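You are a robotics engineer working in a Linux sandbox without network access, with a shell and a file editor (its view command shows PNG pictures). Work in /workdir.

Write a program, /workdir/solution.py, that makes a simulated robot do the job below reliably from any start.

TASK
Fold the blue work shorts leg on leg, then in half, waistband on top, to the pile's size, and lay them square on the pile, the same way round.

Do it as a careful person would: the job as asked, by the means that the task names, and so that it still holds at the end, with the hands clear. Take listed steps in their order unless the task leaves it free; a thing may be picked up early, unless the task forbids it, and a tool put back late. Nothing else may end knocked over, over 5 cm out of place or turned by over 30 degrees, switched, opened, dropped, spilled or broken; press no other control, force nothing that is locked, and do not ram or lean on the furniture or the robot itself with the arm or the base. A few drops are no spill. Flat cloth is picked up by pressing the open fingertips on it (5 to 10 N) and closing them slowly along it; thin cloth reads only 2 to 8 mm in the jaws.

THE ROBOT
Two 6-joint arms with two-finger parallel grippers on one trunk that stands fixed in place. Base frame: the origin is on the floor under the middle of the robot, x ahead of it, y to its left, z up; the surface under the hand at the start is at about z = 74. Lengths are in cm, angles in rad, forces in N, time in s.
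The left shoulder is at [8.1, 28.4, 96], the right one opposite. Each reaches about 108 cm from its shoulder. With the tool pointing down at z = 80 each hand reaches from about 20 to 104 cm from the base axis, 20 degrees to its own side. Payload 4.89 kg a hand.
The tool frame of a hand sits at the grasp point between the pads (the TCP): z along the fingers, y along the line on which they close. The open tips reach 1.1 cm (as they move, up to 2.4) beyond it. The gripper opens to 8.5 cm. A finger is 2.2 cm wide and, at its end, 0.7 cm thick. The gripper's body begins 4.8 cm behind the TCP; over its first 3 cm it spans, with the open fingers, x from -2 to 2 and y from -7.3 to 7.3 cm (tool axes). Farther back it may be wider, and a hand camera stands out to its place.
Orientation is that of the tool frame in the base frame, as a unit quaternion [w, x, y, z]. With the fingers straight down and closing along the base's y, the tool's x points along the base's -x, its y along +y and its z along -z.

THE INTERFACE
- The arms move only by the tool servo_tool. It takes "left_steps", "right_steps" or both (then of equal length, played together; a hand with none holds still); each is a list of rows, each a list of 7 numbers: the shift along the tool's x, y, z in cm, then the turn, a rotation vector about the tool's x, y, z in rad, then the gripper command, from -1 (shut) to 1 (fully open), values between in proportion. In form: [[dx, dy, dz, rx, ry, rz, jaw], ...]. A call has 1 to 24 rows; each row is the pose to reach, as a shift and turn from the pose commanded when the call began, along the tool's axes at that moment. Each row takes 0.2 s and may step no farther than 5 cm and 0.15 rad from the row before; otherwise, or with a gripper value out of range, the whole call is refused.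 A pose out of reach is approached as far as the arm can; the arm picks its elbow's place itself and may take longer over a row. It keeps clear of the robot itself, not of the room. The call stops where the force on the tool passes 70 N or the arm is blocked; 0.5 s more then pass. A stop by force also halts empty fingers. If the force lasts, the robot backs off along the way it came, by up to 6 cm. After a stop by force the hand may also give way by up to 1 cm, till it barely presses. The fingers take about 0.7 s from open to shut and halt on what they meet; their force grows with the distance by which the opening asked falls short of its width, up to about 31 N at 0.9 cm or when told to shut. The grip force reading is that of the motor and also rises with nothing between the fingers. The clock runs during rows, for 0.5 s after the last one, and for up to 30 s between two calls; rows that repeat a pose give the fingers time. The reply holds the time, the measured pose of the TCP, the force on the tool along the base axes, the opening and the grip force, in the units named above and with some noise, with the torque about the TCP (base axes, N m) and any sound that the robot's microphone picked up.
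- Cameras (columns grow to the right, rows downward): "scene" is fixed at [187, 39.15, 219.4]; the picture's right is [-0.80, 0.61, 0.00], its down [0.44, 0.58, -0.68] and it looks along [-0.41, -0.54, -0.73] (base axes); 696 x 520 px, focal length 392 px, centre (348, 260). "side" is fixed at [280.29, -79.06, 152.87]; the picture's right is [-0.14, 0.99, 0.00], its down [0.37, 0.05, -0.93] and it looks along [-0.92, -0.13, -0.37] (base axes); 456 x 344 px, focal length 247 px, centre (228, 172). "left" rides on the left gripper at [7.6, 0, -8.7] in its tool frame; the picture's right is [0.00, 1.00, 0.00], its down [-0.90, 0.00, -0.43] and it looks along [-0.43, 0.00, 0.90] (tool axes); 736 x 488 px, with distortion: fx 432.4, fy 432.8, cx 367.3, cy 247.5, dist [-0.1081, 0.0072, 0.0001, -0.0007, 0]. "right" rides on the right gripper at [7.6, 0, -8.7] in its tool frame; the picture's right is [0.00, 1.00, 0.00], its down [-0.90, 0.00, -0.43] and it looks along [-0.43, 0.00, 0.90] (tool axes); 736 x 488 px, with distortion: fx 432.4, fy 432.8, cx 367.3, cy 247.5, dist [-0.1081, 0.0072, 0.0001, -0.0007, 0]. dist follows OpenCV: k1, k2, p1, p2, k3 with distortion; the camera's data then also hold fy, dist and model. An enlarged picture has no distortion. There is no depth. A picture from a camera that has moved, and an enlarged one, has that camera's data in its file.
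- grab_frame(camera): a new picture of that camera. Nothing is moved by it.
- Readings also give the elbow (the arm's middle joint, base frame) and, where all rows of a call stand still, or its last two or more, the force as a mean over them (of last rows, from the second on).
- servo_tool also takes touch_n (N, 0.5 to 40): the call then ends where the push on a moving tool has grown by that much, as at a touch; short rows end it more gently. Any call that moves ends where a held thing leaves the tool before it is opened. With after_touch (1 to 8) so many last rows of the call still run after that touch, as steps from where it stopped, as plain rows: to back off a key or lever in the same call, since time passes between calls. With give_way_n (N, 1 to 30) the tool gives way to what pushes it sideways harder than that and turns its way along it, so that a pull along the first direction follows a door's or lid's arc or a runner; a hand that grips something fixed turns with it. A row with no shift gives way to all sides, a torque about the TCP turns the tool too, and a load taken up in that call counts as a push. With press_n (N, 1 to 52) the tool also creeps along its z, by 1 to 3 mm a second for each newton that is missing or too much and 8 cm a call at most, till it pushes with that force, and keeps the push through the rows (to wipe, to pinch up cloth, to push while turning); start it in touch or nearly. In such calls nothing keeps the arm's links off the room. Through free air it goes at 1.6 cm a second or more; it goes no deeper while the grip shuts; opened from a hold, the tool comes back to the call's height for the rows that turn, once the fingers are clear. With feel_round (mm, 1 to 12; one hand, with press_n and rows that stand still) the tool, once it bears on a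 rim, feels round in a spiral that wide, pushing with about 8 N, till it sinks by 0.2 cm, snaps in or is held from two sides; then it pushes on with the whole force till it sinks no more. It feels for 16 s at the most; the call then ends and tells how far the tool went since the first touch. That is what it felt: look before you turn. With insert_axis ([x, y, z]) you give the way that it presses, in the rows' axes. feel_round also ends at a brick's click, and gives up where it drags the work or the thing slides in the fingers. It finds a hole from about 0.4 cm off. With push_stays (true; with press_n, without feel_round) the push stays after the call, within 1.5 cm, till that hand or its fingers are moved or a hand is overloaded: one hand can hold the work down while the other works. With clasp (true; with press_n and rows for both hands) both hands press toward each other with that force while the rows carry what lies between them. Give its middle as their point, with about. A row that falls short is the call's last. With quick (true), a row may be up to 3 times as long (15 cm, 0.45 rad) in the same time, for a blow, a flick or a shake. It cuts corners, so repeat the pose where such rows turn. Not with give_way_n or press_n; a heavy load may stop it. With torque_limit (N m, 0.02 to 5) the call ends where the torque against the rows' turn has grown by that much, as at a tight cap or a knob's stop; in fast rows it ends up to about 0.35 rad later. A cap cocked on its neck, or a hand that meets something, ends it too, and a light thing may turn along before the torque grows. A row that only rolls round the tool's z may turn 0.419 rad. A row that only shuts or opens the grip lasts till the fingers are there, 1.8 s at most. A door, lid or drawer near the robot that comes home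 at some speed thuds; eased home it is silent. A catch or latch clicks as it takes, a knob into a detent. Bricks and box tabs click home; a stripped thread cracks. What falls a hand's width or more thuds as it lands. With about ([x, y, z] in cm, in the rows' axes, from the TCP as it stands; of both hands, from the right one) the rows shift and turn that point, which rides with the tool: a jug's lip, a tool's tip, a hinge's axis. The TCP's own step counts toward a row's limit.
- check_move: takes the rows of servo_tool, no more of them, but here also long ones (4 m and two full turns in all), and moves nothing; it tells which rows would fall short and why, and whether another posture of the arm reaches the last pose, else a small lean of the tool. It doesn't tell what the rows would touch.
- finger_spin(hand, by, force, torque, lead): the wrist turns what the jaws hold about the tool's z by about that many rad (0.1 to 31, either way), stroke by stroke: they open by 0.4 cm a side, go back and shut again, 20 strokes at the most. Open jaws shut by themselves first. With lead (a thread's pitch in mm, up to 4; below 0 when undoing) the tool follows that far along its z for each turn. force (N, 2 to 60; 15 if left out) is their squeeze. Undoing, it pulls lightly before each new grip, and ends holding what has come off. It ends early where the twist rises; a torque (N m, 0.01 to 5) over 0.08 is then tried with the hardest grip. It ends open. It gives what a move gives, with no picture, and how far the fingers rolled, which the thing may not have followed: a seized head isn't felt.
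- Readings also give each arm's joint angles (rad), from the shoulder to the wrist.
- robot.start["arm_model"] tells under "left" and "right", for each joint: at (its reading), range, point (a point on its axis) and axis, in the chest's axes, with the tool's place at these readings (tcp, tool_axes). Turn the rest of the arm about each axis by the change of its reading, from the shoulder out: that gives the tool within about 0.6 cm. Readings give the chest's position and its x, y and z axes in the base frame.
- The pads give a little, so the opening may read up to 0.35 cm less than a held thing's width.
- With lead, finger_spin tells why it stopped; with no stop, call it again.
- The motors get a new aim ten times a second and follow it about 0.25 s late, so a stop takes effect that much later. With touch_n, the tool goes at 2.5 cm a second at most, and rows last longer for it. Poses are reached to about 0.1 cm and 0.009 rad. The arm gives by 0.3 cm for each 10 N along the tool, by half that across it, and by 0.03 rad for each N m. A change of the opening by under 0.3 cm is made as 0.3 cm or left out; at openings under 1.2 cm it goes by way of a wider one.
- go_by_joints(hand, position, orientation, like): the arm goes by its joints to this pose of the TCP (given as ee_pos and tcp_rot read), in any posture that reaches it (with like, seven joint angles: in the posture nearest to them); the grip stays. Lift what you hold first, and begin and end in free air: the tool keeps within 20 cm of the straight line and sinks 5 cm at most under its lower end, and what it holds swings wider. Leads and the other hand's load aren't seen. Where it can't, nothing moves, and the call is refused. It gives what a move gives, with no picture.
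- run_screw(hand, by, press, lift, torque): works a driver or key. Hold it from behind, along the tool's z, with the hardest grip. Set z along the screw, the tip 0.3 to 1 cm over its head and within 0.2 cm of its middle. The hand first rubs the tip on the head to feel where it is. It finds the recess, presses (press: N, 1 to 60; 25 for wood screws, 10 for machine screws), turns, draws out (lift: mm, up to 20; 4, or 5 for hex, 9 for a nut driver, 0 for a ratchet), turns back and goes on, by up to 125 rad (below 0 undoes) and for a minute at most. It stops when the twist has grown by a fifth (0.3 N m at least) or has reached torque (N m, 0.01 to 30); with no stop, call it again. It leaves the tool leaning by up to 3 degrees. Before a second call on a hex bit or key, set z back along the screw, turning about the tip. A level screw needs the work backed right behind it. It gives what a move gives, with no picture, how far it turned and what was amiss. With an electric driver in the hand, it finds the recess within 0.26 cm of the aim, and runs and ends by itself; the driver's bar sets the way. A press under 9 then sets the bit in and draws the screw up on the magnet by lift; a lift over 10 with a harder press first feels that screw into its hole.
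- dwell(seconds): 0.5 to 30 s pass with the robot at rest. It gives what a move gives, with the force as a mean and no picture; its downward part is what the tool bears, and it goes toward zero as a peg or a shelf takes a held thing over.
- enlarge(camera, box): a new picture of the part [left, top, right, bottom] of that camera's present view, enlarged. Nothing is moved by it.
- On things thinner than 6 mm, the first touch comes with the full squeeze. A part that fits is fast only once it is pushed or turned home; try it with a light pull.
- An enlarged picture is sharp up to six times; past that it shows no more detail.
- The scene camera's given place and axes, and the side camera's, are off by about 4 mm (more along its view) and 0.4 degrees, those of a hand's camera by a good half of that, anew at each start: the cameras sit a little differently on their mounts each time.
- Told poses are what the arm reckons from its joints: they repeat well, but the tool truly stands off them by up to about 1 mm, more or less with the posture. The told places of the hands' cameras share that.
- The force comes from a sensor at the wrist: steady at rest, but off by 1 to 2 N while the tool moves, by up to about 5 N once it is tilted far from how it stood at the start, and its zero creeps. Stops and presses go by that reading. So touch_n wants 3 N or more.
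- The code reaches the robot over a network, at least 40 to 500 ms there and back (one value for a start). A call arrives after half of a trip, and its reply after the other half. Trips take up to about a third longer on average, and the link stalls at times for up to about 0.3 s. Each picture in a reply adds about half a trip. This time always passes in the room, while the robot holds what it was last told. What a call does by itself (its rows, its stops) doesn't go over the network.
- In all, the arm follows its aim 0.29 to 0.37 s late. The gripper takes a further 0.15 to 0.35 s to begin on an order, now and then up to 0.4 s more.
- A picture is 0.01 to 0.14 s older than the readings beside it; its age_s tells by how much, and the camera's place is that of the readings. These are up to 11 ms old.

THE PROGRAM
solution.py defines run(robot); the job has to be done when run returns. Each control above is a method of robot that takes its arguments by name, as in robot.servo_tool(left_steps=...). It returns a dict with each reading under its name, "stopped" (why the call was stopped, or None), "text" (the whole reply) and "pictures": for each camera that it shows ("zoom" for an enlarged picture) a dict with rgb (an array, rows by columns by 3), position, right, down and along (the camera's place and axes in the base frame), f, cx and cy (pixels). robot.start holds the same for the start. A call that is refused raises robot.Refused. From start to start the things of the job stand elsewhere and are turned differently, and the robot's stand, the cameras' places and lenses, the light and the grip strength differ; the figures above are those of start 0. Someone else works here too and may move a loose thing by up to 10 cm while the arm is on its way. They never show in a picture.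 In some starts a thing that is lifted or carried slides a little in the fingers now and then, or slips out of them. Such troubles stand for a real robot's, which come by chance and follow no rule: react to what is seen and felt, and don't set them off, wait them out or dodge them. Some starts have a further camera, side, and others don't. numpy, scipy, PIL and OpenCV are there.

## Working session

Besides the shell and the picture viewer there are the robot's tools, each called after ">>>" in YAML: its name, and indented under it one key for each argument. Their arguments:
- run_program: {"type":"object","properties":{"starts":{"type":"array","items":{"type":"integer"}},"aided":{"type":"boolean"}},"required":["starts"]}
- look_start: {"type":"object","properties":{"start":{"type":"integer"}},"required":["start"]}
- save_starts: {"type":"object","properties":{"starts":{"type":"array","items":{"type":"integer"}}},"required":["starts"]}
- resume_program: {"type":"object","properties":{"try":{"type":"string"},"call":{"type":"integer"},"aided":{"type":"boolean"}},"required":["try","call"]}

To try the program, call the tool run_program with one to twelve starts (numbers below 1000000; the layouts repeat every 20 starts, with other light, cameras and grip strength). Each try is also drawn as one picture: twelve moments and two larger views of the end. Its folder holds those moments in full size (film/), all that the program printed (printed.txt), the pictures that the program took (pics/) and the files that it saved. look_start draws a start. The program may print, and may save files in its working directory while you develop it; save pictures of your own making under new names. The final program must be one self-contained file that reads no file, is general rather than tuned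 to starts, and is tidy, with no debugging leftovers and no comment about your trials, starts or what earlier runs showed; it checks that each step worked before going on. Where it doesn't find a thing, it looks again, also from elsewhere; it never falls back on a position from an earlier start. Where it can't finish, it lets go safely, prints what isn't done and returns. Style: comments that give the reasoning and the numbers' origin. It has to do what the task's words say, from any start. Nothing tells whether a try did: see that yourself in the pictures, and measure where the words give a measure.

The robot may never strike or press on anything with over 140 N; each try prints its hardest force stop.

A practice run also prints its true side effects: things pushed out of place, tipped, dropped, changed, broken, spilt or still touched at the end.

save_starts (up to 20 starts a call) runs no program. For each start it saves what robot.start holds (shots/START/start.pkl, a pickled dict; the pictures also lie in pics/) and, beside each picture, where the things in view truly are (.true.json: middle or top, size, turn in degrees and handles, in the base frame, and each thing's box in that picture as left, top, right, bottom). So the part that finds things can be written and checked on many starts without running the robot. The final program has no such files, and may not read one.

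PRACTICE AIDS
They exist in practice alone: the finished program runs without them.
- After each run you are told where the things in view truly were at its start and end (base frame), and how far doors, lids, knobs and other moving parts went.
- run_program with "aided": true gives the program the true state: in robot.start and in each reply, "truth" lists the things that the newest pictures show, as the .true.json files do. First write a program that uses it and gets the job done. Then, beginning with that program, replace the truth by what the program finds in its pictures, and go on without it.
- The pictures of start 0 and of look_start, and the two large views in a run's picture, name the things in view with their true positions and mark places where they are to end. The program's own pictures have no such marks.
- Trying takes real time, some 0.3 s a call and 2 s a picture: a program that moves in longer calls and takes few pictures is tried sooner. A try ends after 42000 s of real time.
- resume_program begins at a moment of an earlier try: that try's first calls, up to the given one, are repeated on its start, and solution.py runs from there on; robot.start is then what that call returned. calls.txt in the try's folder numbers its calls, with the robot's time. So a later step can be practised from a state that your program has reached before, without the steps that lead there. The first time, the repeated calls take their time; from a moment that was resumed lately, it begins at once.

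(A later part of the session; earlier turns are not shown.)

>>> run_program:
  starts: [110,111,112,113,114,115,116,117,118,119]

```text
start 110: the program ran to its end; ended at 129 s after 57 calls; force stops 0; side effects: none; picture: runs/024_start110/film.png
truly, at the start (base frame, cm): blue work shorts middle [46.5, 6.7, 74.3], its own corners (two of the hem, then the upper outer ends) [[23.8, 39.2, 74.6], [21.7, -24.2, 74.7], [70.0, -13.9, 74.7], [71.2, 25.3, 75.1]], the middle of its top edge [70.7, 5.9, 74.2], 100% lying open; spares box right front ear middle [84.9, -21.1, 74.1], turned to -0.0 degrees (shut 90.0, open 0.0); spares box right side middle [84.9, -32.8, 74.1], turned to 0.0 degrees (shut 90.0, open 0.0); spares box right back ear middle [85.0, -44.4, 74.1], turned to 0.0 degrees (shut 90.0, open 0.0); spares box front wall middle [96.0, -21.3, 74.1], turned to -0.0 degrees (shut 90.0, open 0.0); spares box wall top middle [96.0, -18.5, 74.1], turned to -0.0 degrees (shut 90.0, open 0.0); spares box inner wall middle [96.0, -15.8, 74.1], turned to 0.0 degrees (shut 90.0, open 0.0); spares box middle [96.0, -32.8, 74.1], turned 180.0 degrees; spares box leaflet middle [68.9, -60.0, 87.3], turned 90.0 degrees; blue packet middle [96.0, -5.5, 75.1], turned 176.0 degrees
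truly, at the end (base frame, cm): blue work shorts middle [40.5, -54.7, 78.2], its own corners (two of the hem, then the upper outer ends) [[47.6, -71.0, 76.8], [49.7, -71.3, 75.9], [55.0, -59.4, 77.4], [54.7, -60.6, 79.3]], the middle of its top edge [54.7, -41.1, 78.7], 31% lying open; folded beige shorts middle [41.3, -56.5, 76.4], turned -91.0 degrees; spares box right front ear middle [84.9, -21.1, 74.1], turned to -0.0 degrees (shut 90.0, open 0.0); spares box leaflet middle [68.9, -60.0, 87.3], turned 90.0 degrees
truly, parts that move: spares box right front ear turns from 90 (shut) to 0 (open) degrees: -0 at the start, -0 to -0 on the way, -0 at the end; spares box right side turns from 90 (shut) to 0 (open) degrees: 0 at the start, 0 to 0 on the way, 0 at the end; spares box right back ear turns from 90 (shut) to 0 (open) degrees: 0 at the start, 0 to 0 on the way, 0 at the end; spares box front wall turns from 90 (shut) to 0 (open) degrees: -0 at the start, -0 to -0 on the way, -0 at the end; spares box wall top turns from 90 (shut) to 0 (open) degrees: -0 at the start, -0 to -0 on the way, -0 at the end; spares box inner wall turns from 90 (shut) to 0 (open) degrees: 0 at the start, 0 to 0 on the way, 0 at the end
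Done: the shorts lie folded on the pile (edges, cm outward: near -0.0, far +0.2, left +0.6, right +0.3).

start 111: the program ran to its end; ended at 120 s after 55 calls; force stops 0; side effects: none; picture: runs/024_start111/film.png
truly, at the start (base frame, cm): blue work shorts middle [49.4, 3.2, 74.3], its own corners (two of the hem, then the upper outer ends) [[25.6, 34.9, 74.7], [25.6, -28.5, 74.7], [73.6, -16.6, 74.7], [73.5, 22.7, 75.1]], the middle of its top edge [73.6, 3.2, 74.2], 100% lying open; spares box leaflet middle [69.0, -60.0, 87.3], turned 90.0 degrees; spares box right side middle [84.9, -32.8, 74.1], turned to 0.0 degrees (shut 90.0, open 0.0); spares box right back ear middle [85.0, -44.3, 74.1], turned to 0.0 degrees (shut 90.0, open 0.0); spares box right front ear middle [85.0, -21.1, 74.1], turned to -0.0 degrees (shut 90.0, open 0.0); folded beige shorts middle [41.2, -50.0, 76.4], turned -92.0 degrees; folded black shorts middle [40.3, -49.8, 74.8], turned -95.0 degrees; spares box right lid wing middle [86.0, -55.7, 74.1], turned to 0.0 degrees (shut 90.0, open 0.0); spares box middle [96.0, -32.8, 74.1], turned -180.0 degrees; orange packet middle [94.5, 2.5, 75.2], turned -176.0 degrees; spares box back wall middle [96.0, -44.4, 74.1], turned to -0.0 degrees (shut 90.0, open 0.0); spares box front wall middle [96.0, -21.2, 74.1], turned to -0.0 degrees (shut 90.0, open 0.0); spares box wall top middle [96.0, -18.5, 74.1], turned to -0.0 degrees (shut 90.0, open 0.0)
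truly, at the end (base frame, cm): blue work shorts middle [40.3, -48.2, 78.1], its own corners (two of the hem, then the upper outer ends) [[47.4, -66.0, 76.2], [49.7, -65.1, 76.7], [55.0, -52.9, 77.5], [54.1, -54.4, 79.2]], the middle of its top edge [54.7, -35.4, 79.5], 31% lying open; folded beige shorts middle [41.2, -50.0, 76.4], turned -92.0 degrees
truly, parts that move: spares box right side turns from 90 (shut) to 0 (open) degrees: 0 at the start, 0 to 0 on the way, 0 at the end; spares box right back ear turns from 90 (shut) to 0 (open) degrees: 0 at the start, 0 to 0 on the way, 0 at the end; spares box right front ear turns from 90 (shut) to 0 (open) degrees: -0 at the start, -0 to -0 on the way, -0 at the end; spares box right lid wing turns from 90 (shut) to 0 (open) degrees: 0 at the start, 0 to 0 on the way, 0 at the end; spares box back wall turns from 90 (shut) to 0 (open) degrees: -0 at the start, -0 to -0 on the way, -0 at the end; spares box front wall turns from 90 (shut) to 0 (open) degrees: -0 at the start, -0 to -0 on the way, -0 at the end; spares box wall top turns from 90 (shut) to 0 (open) degrees: -0 at the start, -0 to -0 on the way, -0 at the end; spares box inner wall turns from 90 (shut) to 0 (open) degrees: 0 at the start, 0 to 0 on the way, 0 at the end
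Done: the shorts lie folded on the pile (edges, cm outward: near +0.2, far +0.4, left +0.2, right +0.4).

start 112: the program ran to its end; ended at 114 s after 56 calls; force stops 0; side effects: none; picture: runs/024_start112/film.png
truly, at the start (base frame, cm): blue work shorts middle [48.8, 0.0, 74.3], its own corners (two of the hem, then the upper outer ends) [[25.0, 31.7, 74.7], [25.0, -31.7, 74.7], [73.0, -19.8, 74.7], [72.9, 19.5, 75.1]], the middle of its top edge [73.0, 0.0, 74.2], 100% lying open; spares box right front ear middle [84.9, -21.1, 74.1], turned to -0.0 degrees (shut 90.0, open 0.0); spares box right side middle [84.9, -32.8, 74.1], turned to 0.0 degrees (shut 90.0, open 0.0); spares box right back ear middle [85.0, -44.4, 74.1], turned to 0.0 degrees (shut 90.0, open 0.0); spares box front wall middle [96.0, -21.3, 74.1], turned to -0.0 degrees (shut 90.0, open 0.0); spares box wall top middle [96.0, -18.5, 74.1], turned to -0.0 degrees (shut 90.0, open 0.0); spares box inner wall middle [96.0, -15.8, 74.1], turned to 0.0 degrees (shut 90.0, open 0.0); spares box middle [96.0, -32.8, 74.1], turned 180.0 degrees; blue packet middle [96.0, -5.5, 75.1], turned 176.0 degrees; spares box leaflet middle [68.9, -60.0, 87.3], turned 90.0 degrees; orange packet middle [94.5, 2.5, 75.2], turned -176.0 degrees
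truly, at the end (base frame, cm): blue work shorts middle [38.6, -50.3, 78.1], its own corners (two of the hem, then the upper outer ends) [[46.9, -67.1, 76.3], [48.9, -66.3, 77.1], [53.7, -54.2, 77.3], [52.8, -55.5, 79.5]], the middle of its top edge [51.9, -36.4, 79.8], 31% lying open; folded beige shorts middle [39.3, -52.0, 76.4], turned -87.0 degrees
truly, parts that move: spares box right front ear turns from 90 (shut) to 0 (open) degrees: -0 at the start, -0 to -0 on the way, -0 at the end; spares box right side turns from 90 (shut) to 0 (open) degrees: 0 at the start, 0 to 0 on the way, 0 at the end; spares box right back ear turns from 90 (shut) to 0 (open) degrees: 0 at the start, 0 to 0 on the way, 0 at the end; spares box front wall turns from 90 (shut) to 0 (open) degrees: -0 at the start, -0 to -0 on the way, -0 at the end; spares box wall top turns from 90 (shut) to 0 (open) degrees: -0 at the start, -0 to -0 on the way, -0 at the end; spares box inner wall turns from 90 (shut) to 0 (open) degrees: 0 at the start, 0 to 0 on the way, 0 at the end; spares box back wall turns from 90 (shut) to 0 (open) degrees: -0 at the start, -0 to -0 on the way, -0 at the end; spares box right lid wing turns from 90 (shut) to 0 (open) degrees: 0 at the start, 0 to 0 on the way, 0 at the end
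Done: the shorts lie folded on the pile (edges, cm outward: near -0.1, far +0.4, left -0.1, right +0.3).

start 113: the program ran to its end; ended at 106 s after 55 calls; force stops 0; side effects: none; picture: runs/024_start113/film.png
truly, at the start (base frame, cm): blue work shorts middle [48.8, 0.0, 74.3], its own corners (two of the hem, then the upper outer ends) [[25.0, 31.7, 74.7], [25.0, -31.7, 74.7], [73.0, -19.8, 74.7], [72.9, 19.5, 75.1]], the middle of its top edge [73.0, 0.0, 74.2], 100% lying open; spares box right front ear middle [84.9, -21.1, 74.1], turned to -0.0 degrees (shut 90.0, open 0.0)
truly, at the end (base frame, cm): blue work shorts middle [40.4, -50.7, 78.1], its own corners (two of the hem, then the upper outer ends) [[46.7, -68.7, 76.4], [49.3, -67.7, 77.2], [54.8, -56.5, 77.4], [53.3, -57.7, 79.6]], the middle of its top edge [54.9, -38.7, 79.8], 31% lying open; folded beige shorts middle [41.3, -52.6, 76.4], turned -95.0 degrees
truly, parts that move: spares box right front ear turns from 90 (shut) to 0 (open) degrees: -0 at the start, -0 to -0 on the way, -0 at the end; spares box right side turns from 90 (shut) to 0 (open) degrees: 0 at the start, 0 to 0 on the way, 0 at the end; spares box right back ear turns from 90 (shut) to 0 (open) degrees: 0 at the start, 0 to 0 on the way, 0 at the end; spares box front wall turns from 90 (shut) to 0 (open) degrees: -0 at the start, -0 to -0 on the way, -0 at the end; spares box wall top turns from 90 (shut) to 0 (open) degrees: -0 at the start, -0 to -0 on the way, -0 at the end; spares box inner wall turns from 90 (shut) to 0 (open) degrees: 0 at the start, 0 to 0 on the way, 0 at the end; spares box back wall turns from 90 (shut) to 0 (open) degrees: -0 at the start, -0 to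 -0 on the way, -0 at the end; spares box right lid wing turns from 90 (shut) to 0 (open) degrees: 0 at the start, 0 to 0 on the way, 0 at the end
Done: the shorts lie folded on the pile (edges, cm outward: near +0.5, far +0.2, left +0.1, right +0.1).

start 114: the program ran to its end; ended at 107 s after 55 calls; force stops 0; side effects: none; picture: runs/024_start114/film.png
truly, at the start (base frame, cm): blue work shorts middle [52.3, 12.5, 74.3], its own corners (two of the hem, then the upper outer ends) [[25.8, 42.0, 74.7], [31.4, -21.2, 74.7], [78.1, -5.1, 74.7], [74.6, 34.0, 75.1]], the middle of its top edge [76.4, 14.6, 74.2], 100% lying open; folded beige shorts middle [45.8, -50.1, 76.4], turned -83.0 degrees; folded black shorts middle [45.1, -49.8, 74.8], turned -85.0 degrees
truly, at the end (base frame, cm): blue work shorts middle [44.9, -48.1, 78.1], its own corners (two of the hem, then the upper outer ends) [[54.7, -64.3, 76.1], [57.0, -62.2, 76.7], [59.4, -50.5, 77.3], [59.6, -52.6, 78.2]], the middle of its top edge [57.1, -33.2, 79.1], 31% lying open; folded beige shorts middle [45.8, -50.1, 76.4], turned -83.0 degrees
truly, parts that move: spares box right front ear turns from 90 (shut) to 0 (open) degrees: -0 at the start, -0 to -0 on the way, -0 at the end; spares box right side turns from 90 (shut) to 0 (open) degrees: 0 at the start, 0 to 0 on the way, 0 at the end; spares box inner wall turns from 90 (shut) to 0 (open) degrees: 0 at the start, 0 to 0 on the way, 0 at the end; spares box wall top turns from 90 (shut) to 0 (open) degrees: -0 at the start, -0 to -0 on the way, -0 at the end; spares box front wall turns from 90 (shut) to 0 (open) degrees: -0 at the start, -0 to -0 on the way, -0 at the end; spares box right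 back ear turns from 90 (shut) to 0 (open) degrees: 0 at the start, 0 to 0 on the way, 0 at the end; spares box left front ear turns from 90 (shut) to 0 (open) degrees: -0 at the start, -0 to -0 on the way, -0 at the end; spares box back wall turns from 90 (shut) to 0 (open) degrees: -0 at the start, -0 to -0 on the way, -0 at the end
Done: the shorts lie folded on the pile (edges, cm outward: near -0.3, far +0.1, left +0.5, right +0.2).

start 115: the program ran to its end; ended at 105 s after 56 calls; force stops 0; side effects: none; picture: runs/024_start115/film.png
truly, at the start (base frame, cm): blue work shorts middle [57.2, 16.0, 74.3], its own corners (two of the hem, then the upper outer ends) [[33.2, 47.5, 74.6], [33.6, -15.9, 74.6], [81.5, -3.7, 74.7], [81.2, 35.6, 75.1]], the middle of its top edge [81.4, 16.2, 74.2], 100% lying open; wall plug box middle [24.1, 69.7, 98.3], turned 2.0 degrees
truly, at the end (base frame, cm): blue work shorts middle [48.3, -42.0, 78.1], its own corners (two of the hem, then the upper outer ends) [[56.7, -59.2, 77.1], [58.8, -58.3, 77.3], [63.0, -46.2, 77.4], [62.6, -47.3, 78.9]], the middle of its top edge [61.8, -28.0, 79.2], 31% lying open; folded beige shorts middle [49.7, -43.8, 76.4], turned -89.0 degrees
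truly, parts that move: spares box right front ear turns from 90 (shut) to 0 (open) degrees: -0 at the start, -0 to -0 on the way, -0 at the end; spares box right side turns from 90 (shut) to 0 (open) degrees: 0 at the start, 0 to 0 on the way, 0 at the end; spares box inner wall turns from 90 (shut) to 0 (open) degrees: 0 at the start, 0 to 0 on the way, 0 at the end; spares box wall top turns from 90 (shut) to 0 (open) degrees: -0 at the start, -0 to -0 on the way, -0 at the end; spares box front wall turns from 90 (shut) to 0 (open) degrees: -0 at the start, -0 to -0 on the way, -0 at the end; spares box right back ear turns from 90 (shut) to 0 (open) degrees: 0 at the start, 0 to 0 on the way, 0 at the end; spares box back wall turns from 90 (shut) to 0 (open) degrees: -0 at the start, -0 to -0 on the way, -0 at the end
Done: the shorts lie folded on the pile (edges, cm outward: near +0.8, far -0.7, left +0.3, right +0.2).

start 116: the program ran to its end; ended at 109 s after 56 calls; force stops 0; side effects: none; picture: runs/024_start116/film.png
truly, at the start (base frame, cm): blue work shorts middle [48.8, 0.0, 74.3], its own corners (two of the hem, then the upper outer ends) [[25.0, 31.7, 74.7], [25.0, -31.7, 74.7], [73.0, -19.8, 74.7], [72.9, 19.5, 75.1]], the middle of its top edge [73.0, 0.0, 74.2], 100% lying open; spares box right side middle [84.9, -32.8, 74.1], turned to 0.0 degrees (shut 90.0, open 0.0); spares box leaflet middle [69.0, -60.0, 87.3], turned 90.0 degrees; spares box right front ear middle [85.0, -21.1, 74.1], turned to -0.0 degrees (shut 90.0, open 0.0); spares box right back ear middle [85.0, -44.3, 74.1], turned to 0.0 degrees (shut 90.0, open 0.0); folded beige shorts middle [41.1, -58.5, 76.4], turned -87.0 degrees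; folded black shorts middle [40.3, -58.5, 74.8], turned -89.0 degrees
truly, at the end (base frame, cm): blue work shorts middle [39.8, -56.4, 78.1], its own corners (two of the hem, then the upper outer ends) [[48.8, -73.5, 76.7], [51.1, -71.3, 77.0], [54.1, -59.4, 77.4], [54.2, -62.1, 78.4]], the middle of its top edge [52.9, -42.6, 79.1], 31% lying open; folded beige shorts middle [41.1, -58.5, 76.4], turned -87.0 degrees; spares box right front ear middle [85.0, -21.1, 74.1], turned to -0.0 degrees (shut 90.0, open 0.0); spares box leaflet middle [69.0, -60.0, 87.3], turned 90.0 degrees
truly, parts that move: spares box right side turns from 90 (shut) to 0 (open) degrees: 0 at the start, 0 to 0 on the way, 0 at the end; spares box right front ear turns from 90 (shut) to 0 (open) degrees: -0 at the start, -0 to -0 on the way, -0 at the end; spares box right back ear turns from 90 (shut) to 0 (open) degrees: 0 at the start, 0 to 0 on the way, 0 at the end; spares box front wall turns from 90 (shut) to 0 (open) degrees: -0 at the start, -0 to -0 on the way, -0 at the end; spares box wall top turns from 90 (shut) to 0 (open) degrees: -0 at the start, -0 to -0 on the way, -0 at the end; spares box inner wall turns from 90 (shut) to 0 (open) degrees: 0 at the start, 0 to 0 on the way, 0 at the end; spares box back wall turns from 90 (shut) to 0 (open) degrees: -0 at the start, -0 to -0 on the way, -0 at the end; spares box right lid wing turns from 90 (shut) to 0 (open) degrees: 0 at the start, 0 to 0 on the way, 0 at the end
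Done: the shorts lie folded on the pile (edges, cm outward: near +0.2, far -0.2, left +0.6, right +0.3).

start 117: the program ran to its end; ended at 114 s after 57 calls; force stops 0; side effects: none; picture: runs/024_start117/film.png
truly, at the start (base frame, cm): blue work shorts middle [51.8, 4.8, 74.3], its own corners (two of the hem, then the upper outer ends) [[30.2, 38.0, 74.6], [26.0, -25.2, 74.6], [74.6, -16.5, 74.7], [77.1, 22.7, 75.1]], the middle of its top edge [75.9, 3.2, 74.2], 100% lying open; spares box leaflet middle [69.0, -60.0, 87.3], turned 90.0 degrees; spares box right side middle [84.9, -32.8, 74.1], turned to 0.0 degrees (shut 90.0, open 0.0); spares box right front ear middle [85.0, -21.1, 74.1], turned to -0.0 degrees (shut 90.0, open 0.0); spares box right back ear middle [85.0, -44.3, 74.1], turned to 0.0 degrees (shut 90.0, open 0.0); spares box middle [96.0, -32.8, 74.1], turned -180.0 degrees
truly, at the end (base frame, cm): blue work shorts middle [41.2, -54.5, 78.1], its own corners (two of the hem, then the upper outer ends) [[47.9, -72.9, 76.5], [49.8, -72.0, 76.1], [55.2, -59.3, 77.4], [55.1, -60.3, 78.8]], the middle of its top edge [55.2, -41.0, 78.9], 31% lying open; folded beige shorts middle [42.1, -56.1, 76.4], turned -92.0 degrees; spares box right front ear middle [85.0, -21.1, 74.1], turned to -0.0 degrees (shut 90.0, open 0.0); spares box leaflet middle [69.0, -60.0, 87.3], turned 90.0 degrees
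truly, parts that move: spares box right side turns from 90 (shut) to 0 (open) degrees: 0 at the start, 0 to 0 on the way, 0 at the end; spares box right front ear turns from 90 (shut) to 0 (open) degrees: -0 at the start, -0 to -0 on the way, -0 at the end; spares box right back ear turns from 90 (shut) to 0 (open) degrees: 0 at the start, 0 to 0 on the way, 0 at the end; spares box inner wall turns from 90 (shut) to 0 (open) degrees: 0 at the start, 0 to 0 on the way, 0 at the end; spares box wall top turns from 90 (shut) to 0 (open) degrees: -0 at the start, -0 to -0 on the way, -0 at the end; spares box front wall turns from 90 (shut) to 0 (open) degrees: -0 at the start, -0 to -0 on the way, -0 at the end; spares box back wall turns from 90 (shut) to 0 (open) degrees: -0 at the start, -0 to -0 on the way, -0 at the end; spares box left front ear turns from 90 (shut) to 0 (open) degrees: -0 at the start, -0 to -0 on the way, -0 at the end
Done: the shorts lie folded on the pile (edges, cm outward: near -0.1, far +0.2, left +0.2, right +0.9).

start 118: the program ran to its end; ended at 131 s after 57 calls; force stops 0; side effects: none; picture: runs/024_start118/film.png
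truly, at the start (base frame, cm): blue work shorts middle [51.6, 3.7, 74.3], its own corners (two of the hem, then the upper outer ends) [[27.4, 35.1, 74.6], [28.3, -28.3, 74.7], [76.0, -15.8, 74.7], [75.4, 23.5, 75.1]], the middle of its top edge [75.8, 4.0, 74.2], 100% lying open; orange packet middle [99.5, 2.5, 75.2], turned -176.0 degrees
truly, at the end (base frame, cm): blue work shorts middle [45.4, -56.0, 78.1], its own corners (two of the hem, then the upper outer ends) [[52.5, -74.0, 76.9], [54.9, -72.1, 76.9], [59.8, -60.8, 77.4], [59.3, -62.9, 78.6]], the middle of its top edge [59.8, -43.4, 79.3], 31% lying open; folded beige shorts middle [46.6, -57.9, 76.4], turned -92.0 degrees; spares box leaflet middle [73.9, -60.0, 87.3], turned 90.0 degrees; spares box right front ear middle [89.9, -21.1, 74.1], turned to -0.0 degrees (shut 90.0, open 0.0)
truly, parts that move: spares box right front ear turns from 90 (shut) to 0 (open) degrees: -0 at the start, -0 to -0 on the way, -0 at the end; spares box right side turns from 90 (shut) to 0 (open) degrees: 0 at the start, 0 to 0 on the way, 0 at the end; spares box wall top turns from 90 (shut) to 0 (open) degrees: -0 at the start, -0 to -0 on the way, -0 at the end; spares box inner wall turns from 90 (shut) to 0 (open) degrees: 0 at the start, 0 to 0 on the way, 0 at the end; spares box front wall turns from 90 (shut) to 0 (open) degrees: -0 at the start, -0 to -0 on the way, -0 at the end; spares box right back ear turns from 90 (shut) to 0 (open) degrees: 0 at the start, 0 to 0 on the way, 0 at the end; spares box back wall turns from 90 (shut) to 0 (open) degrees: -0 at the start, -0 to -0 on the way, -0 at the end; spares box right lid wing turns from 90 (shut) to 0 (open) degrees: 0 at the start, 0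 to 0 on the way, 0 at the end
Done: the shorts lie folded on the pile (edges, cm outward: near +0.3, far -0.1, left +0.2, right +0.5).

start 119: the program ran to its end; ended at 120 s after 56 calls; force stops 0; side effects: none; picture: runs/024_start119/film.png
truly, at the start (base frame, cm): blue work shorts middle [48.8, 0.0, 74.3], its own corners (two of the hem, then the upper outer ends) [[25.0, 31.7, 74.7], [25.0, -31.7, 74.7], [73.0, -19.8, 74.7], [72.9, 19.5, 75.1]], the middle of its top edge [73.0, 0.0, 74.2], 100% lying open; spares box right front ear middle [84.9, -21.1, 74.1], turned to -0.0 degrees (shut 90.0, open 0.0); spares box right side middle [84.9, -32.8, 74.1], turned to 0.0 degrees (shut 90.0, open 0.0); spares box leaflet middle [68.9, -60.0, 87.3], turned 90.0 degrees; folded beige shorts middle [40.5, -52.3, 76.4], turned -85.0 degrees; folded black shorts middle [39.8, -52.2, 74.8], turned -88.0 degrees; spares box right back ear middle [85.0, -44.4, 74.1], turned to 0.0 degrees (shut 90.0, open 0.0)
truly, at the end (base frame, cm): blue work shorts middle [39.3, -50.6, 78.1], its own corners (two of the hem, then the upper outer ends) [[48.0, -67.3, 76.7], [50.3, -66.5, 77.3], [54.2, -54.2, 77.5], [53.7, -55.5, 78.8]], the middle of its top edge [52.5, -36.3, 79.1], 31% lying open; folded beige shorts middle [40.5, -52.3, 76.4], turned -85.0 degrees
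truly, parts that move: spares box right front ear turns from 90 (shut) to 0 (open) degrees: -0 at the start, -0 to -0 on the way, -0 at the end; spares box right side turns from 90 (shut) to 0 (open) degrees: 0 at the start, 0 to 0 on the way, 0 at the end; spares box right back ear turns from 90 (shut) to 0 (open) degrees: 0 at the start, 0 to 0 on the way, 0 at the end; spares box front wall turns from 90 (shut) to 0 (open) degrees: -0 at the start, -0 to -0 on the way, -0 at the end; spares box wall top turns from 90 (shut) to 0 (open) degrees: -0 at the start, -0 to -0 on the way, -0 at the end; spares box inner wall turns from 90 (shut) to 0 (open) degrees: 0 at the start, 0 to 0 on the way, 0 at the end; spares box back wall turns from 90 (shut) to 0 (open) degrees: -0 at the start, -0 to -0 on the way, -0 at the end; spares box right lid wing turns from 90 (shut) to 0 (open) degrees: 0 at the start, 0 to 0 on the way, 0 at the end
Done: the shorts lie folded on the pile (edges, cm outward: near +0.3, far +0.0, left -0.0, right +0.3).
```

```bash
cd /workdir; cp solution.py final_v2.py; cat dev/fin.py; python3 dev/fin.py 024
```

```text
# usage: fin.py run-prefix : final view in the pile's true frame with its nominal box, the view after the first fold, and a scene zoom
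import sys,glob,json,pickle,cv2,numpy as np
exec(open('/workdir/src/a_base.py').read()+open('/workdir/src/b_see.py').read())
LAY=pickle.load(open('/workdir/dev/lay.pkl','rb'))
def load(f):
    p={k:(np.array(v) if isinstance(v,list) else v) for k,v in json.load(open(f[:-4]+'.json')).items()}
    p['rgb']=cv2.imread(f)[...,::-1].copy(); return p
def warp(v,G,us,vs,z,s):
    U,W=np.meshgrid(np.arange(us[1],us[0],-1/s),np.arange(vs[1],vs[0],-1/s),indexing='ij')
    g=np.dstack([G.to_base(np.dstack([U,W])),np.full_like(U,z)]); im=cv2.remap(v.camera['rgb'],*v.project(g),cv2.INTER_CUBIC)[...,::-1].copy()
    return cv2.convertScaleAbs(im,alpha=1.25)
cols=[]
for d in sorted(sum((glob.glob(f'/workdir/runs/{a}*') for a in sys.argv[1:]),[])):
    n=int(d.split('start')[-1].split('_')[0]); T=LAY[n%20]; G=Frame(*T[3:]); F=Frame(*T[:3])
    fs=sorted(glob.glob(d+'/pics/*_right.png')); v=View(load(fs[-1])); im=warp(v,G,(-20,20),(-20,20),78.2,8)
    cv2.rectangle(im,(160-127,160-111),(160+127,160+111),(0,0,255),1); cv2.putText(im,d.split('/')[-1],(3,14),0,.5,(0,0,255),1)
    sh=shapes([v],'blue',T[3:5],78.2,22)
    if sh:
        lo,hi=np.percentile(G.to_own(sh[0].rim),[.3,99.7],axis=0); print(d.split('/')[-1],f'out near {-13.9-lo[0]:.1f} far {hi[0]-13.9:.1f} left {hi[1]-15.85:.1f} right {-15.85-lo[1]:.1f} size {hi[0]-lo[0]:.1f} x {hi[1]-lo[1]:.1f}')
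    zs=sorted(glob.glob(d+'/pics/*_zoom.png')); im3=cv2.resize(cv2.imread(zs[-1]),(320,240),interpolation=cv2.INTER_AREA) if zs else np.zeros((240,320,3),'u1')
    cols.append(np.vstack([im,im3]) if zs else im)
cols+=[cols[0]*0]*(-len(cols)%5 if len(cols)>5 else 0)
cv2.imwrite('/workdir/dev/a.png',np.vstack([np.hstack(cols[i:i+5]) for i in range(0,len(cols),5)]))
024_start110 out near -0.4 far 0.2 left -0.0 right -0.5 size 27.5 x 31.1
024_start111 out near -0.5 far 0.0 left -0.5 right -0.2 size 27.3 x 31.0
024_start112 out near -0.6 far 0.1 left -0.1 right -0.8 size 27.3 x 30.8
024_start113 out near 0.0 far -0.2 left -0.5 right -0.3 size 27.6 x 30.8
024_start114 out near -0.9 far -0.0 left -0.1 right -0.5 size 26.9 x 31.1
024_start115 out near 0.6 far -1.0 left 0.1 right -0.3 size 27.5 x 31.5
024_start116 out near -0.3 far -0.3 left 0.1 right -0.8 size 27.2 x 31.0
024_start117 out near -0.4 far -0.2 left 0.4 right -0.1 size 27.3 x 32.0
024_start118 out near -0.1 far -0.6 left -1.0 right 0.2 size 27.2 x 30.9
024_start119 out near 0.1 far 0.0 left -0.3 right -0.3 size 28.0 x 31.1
```

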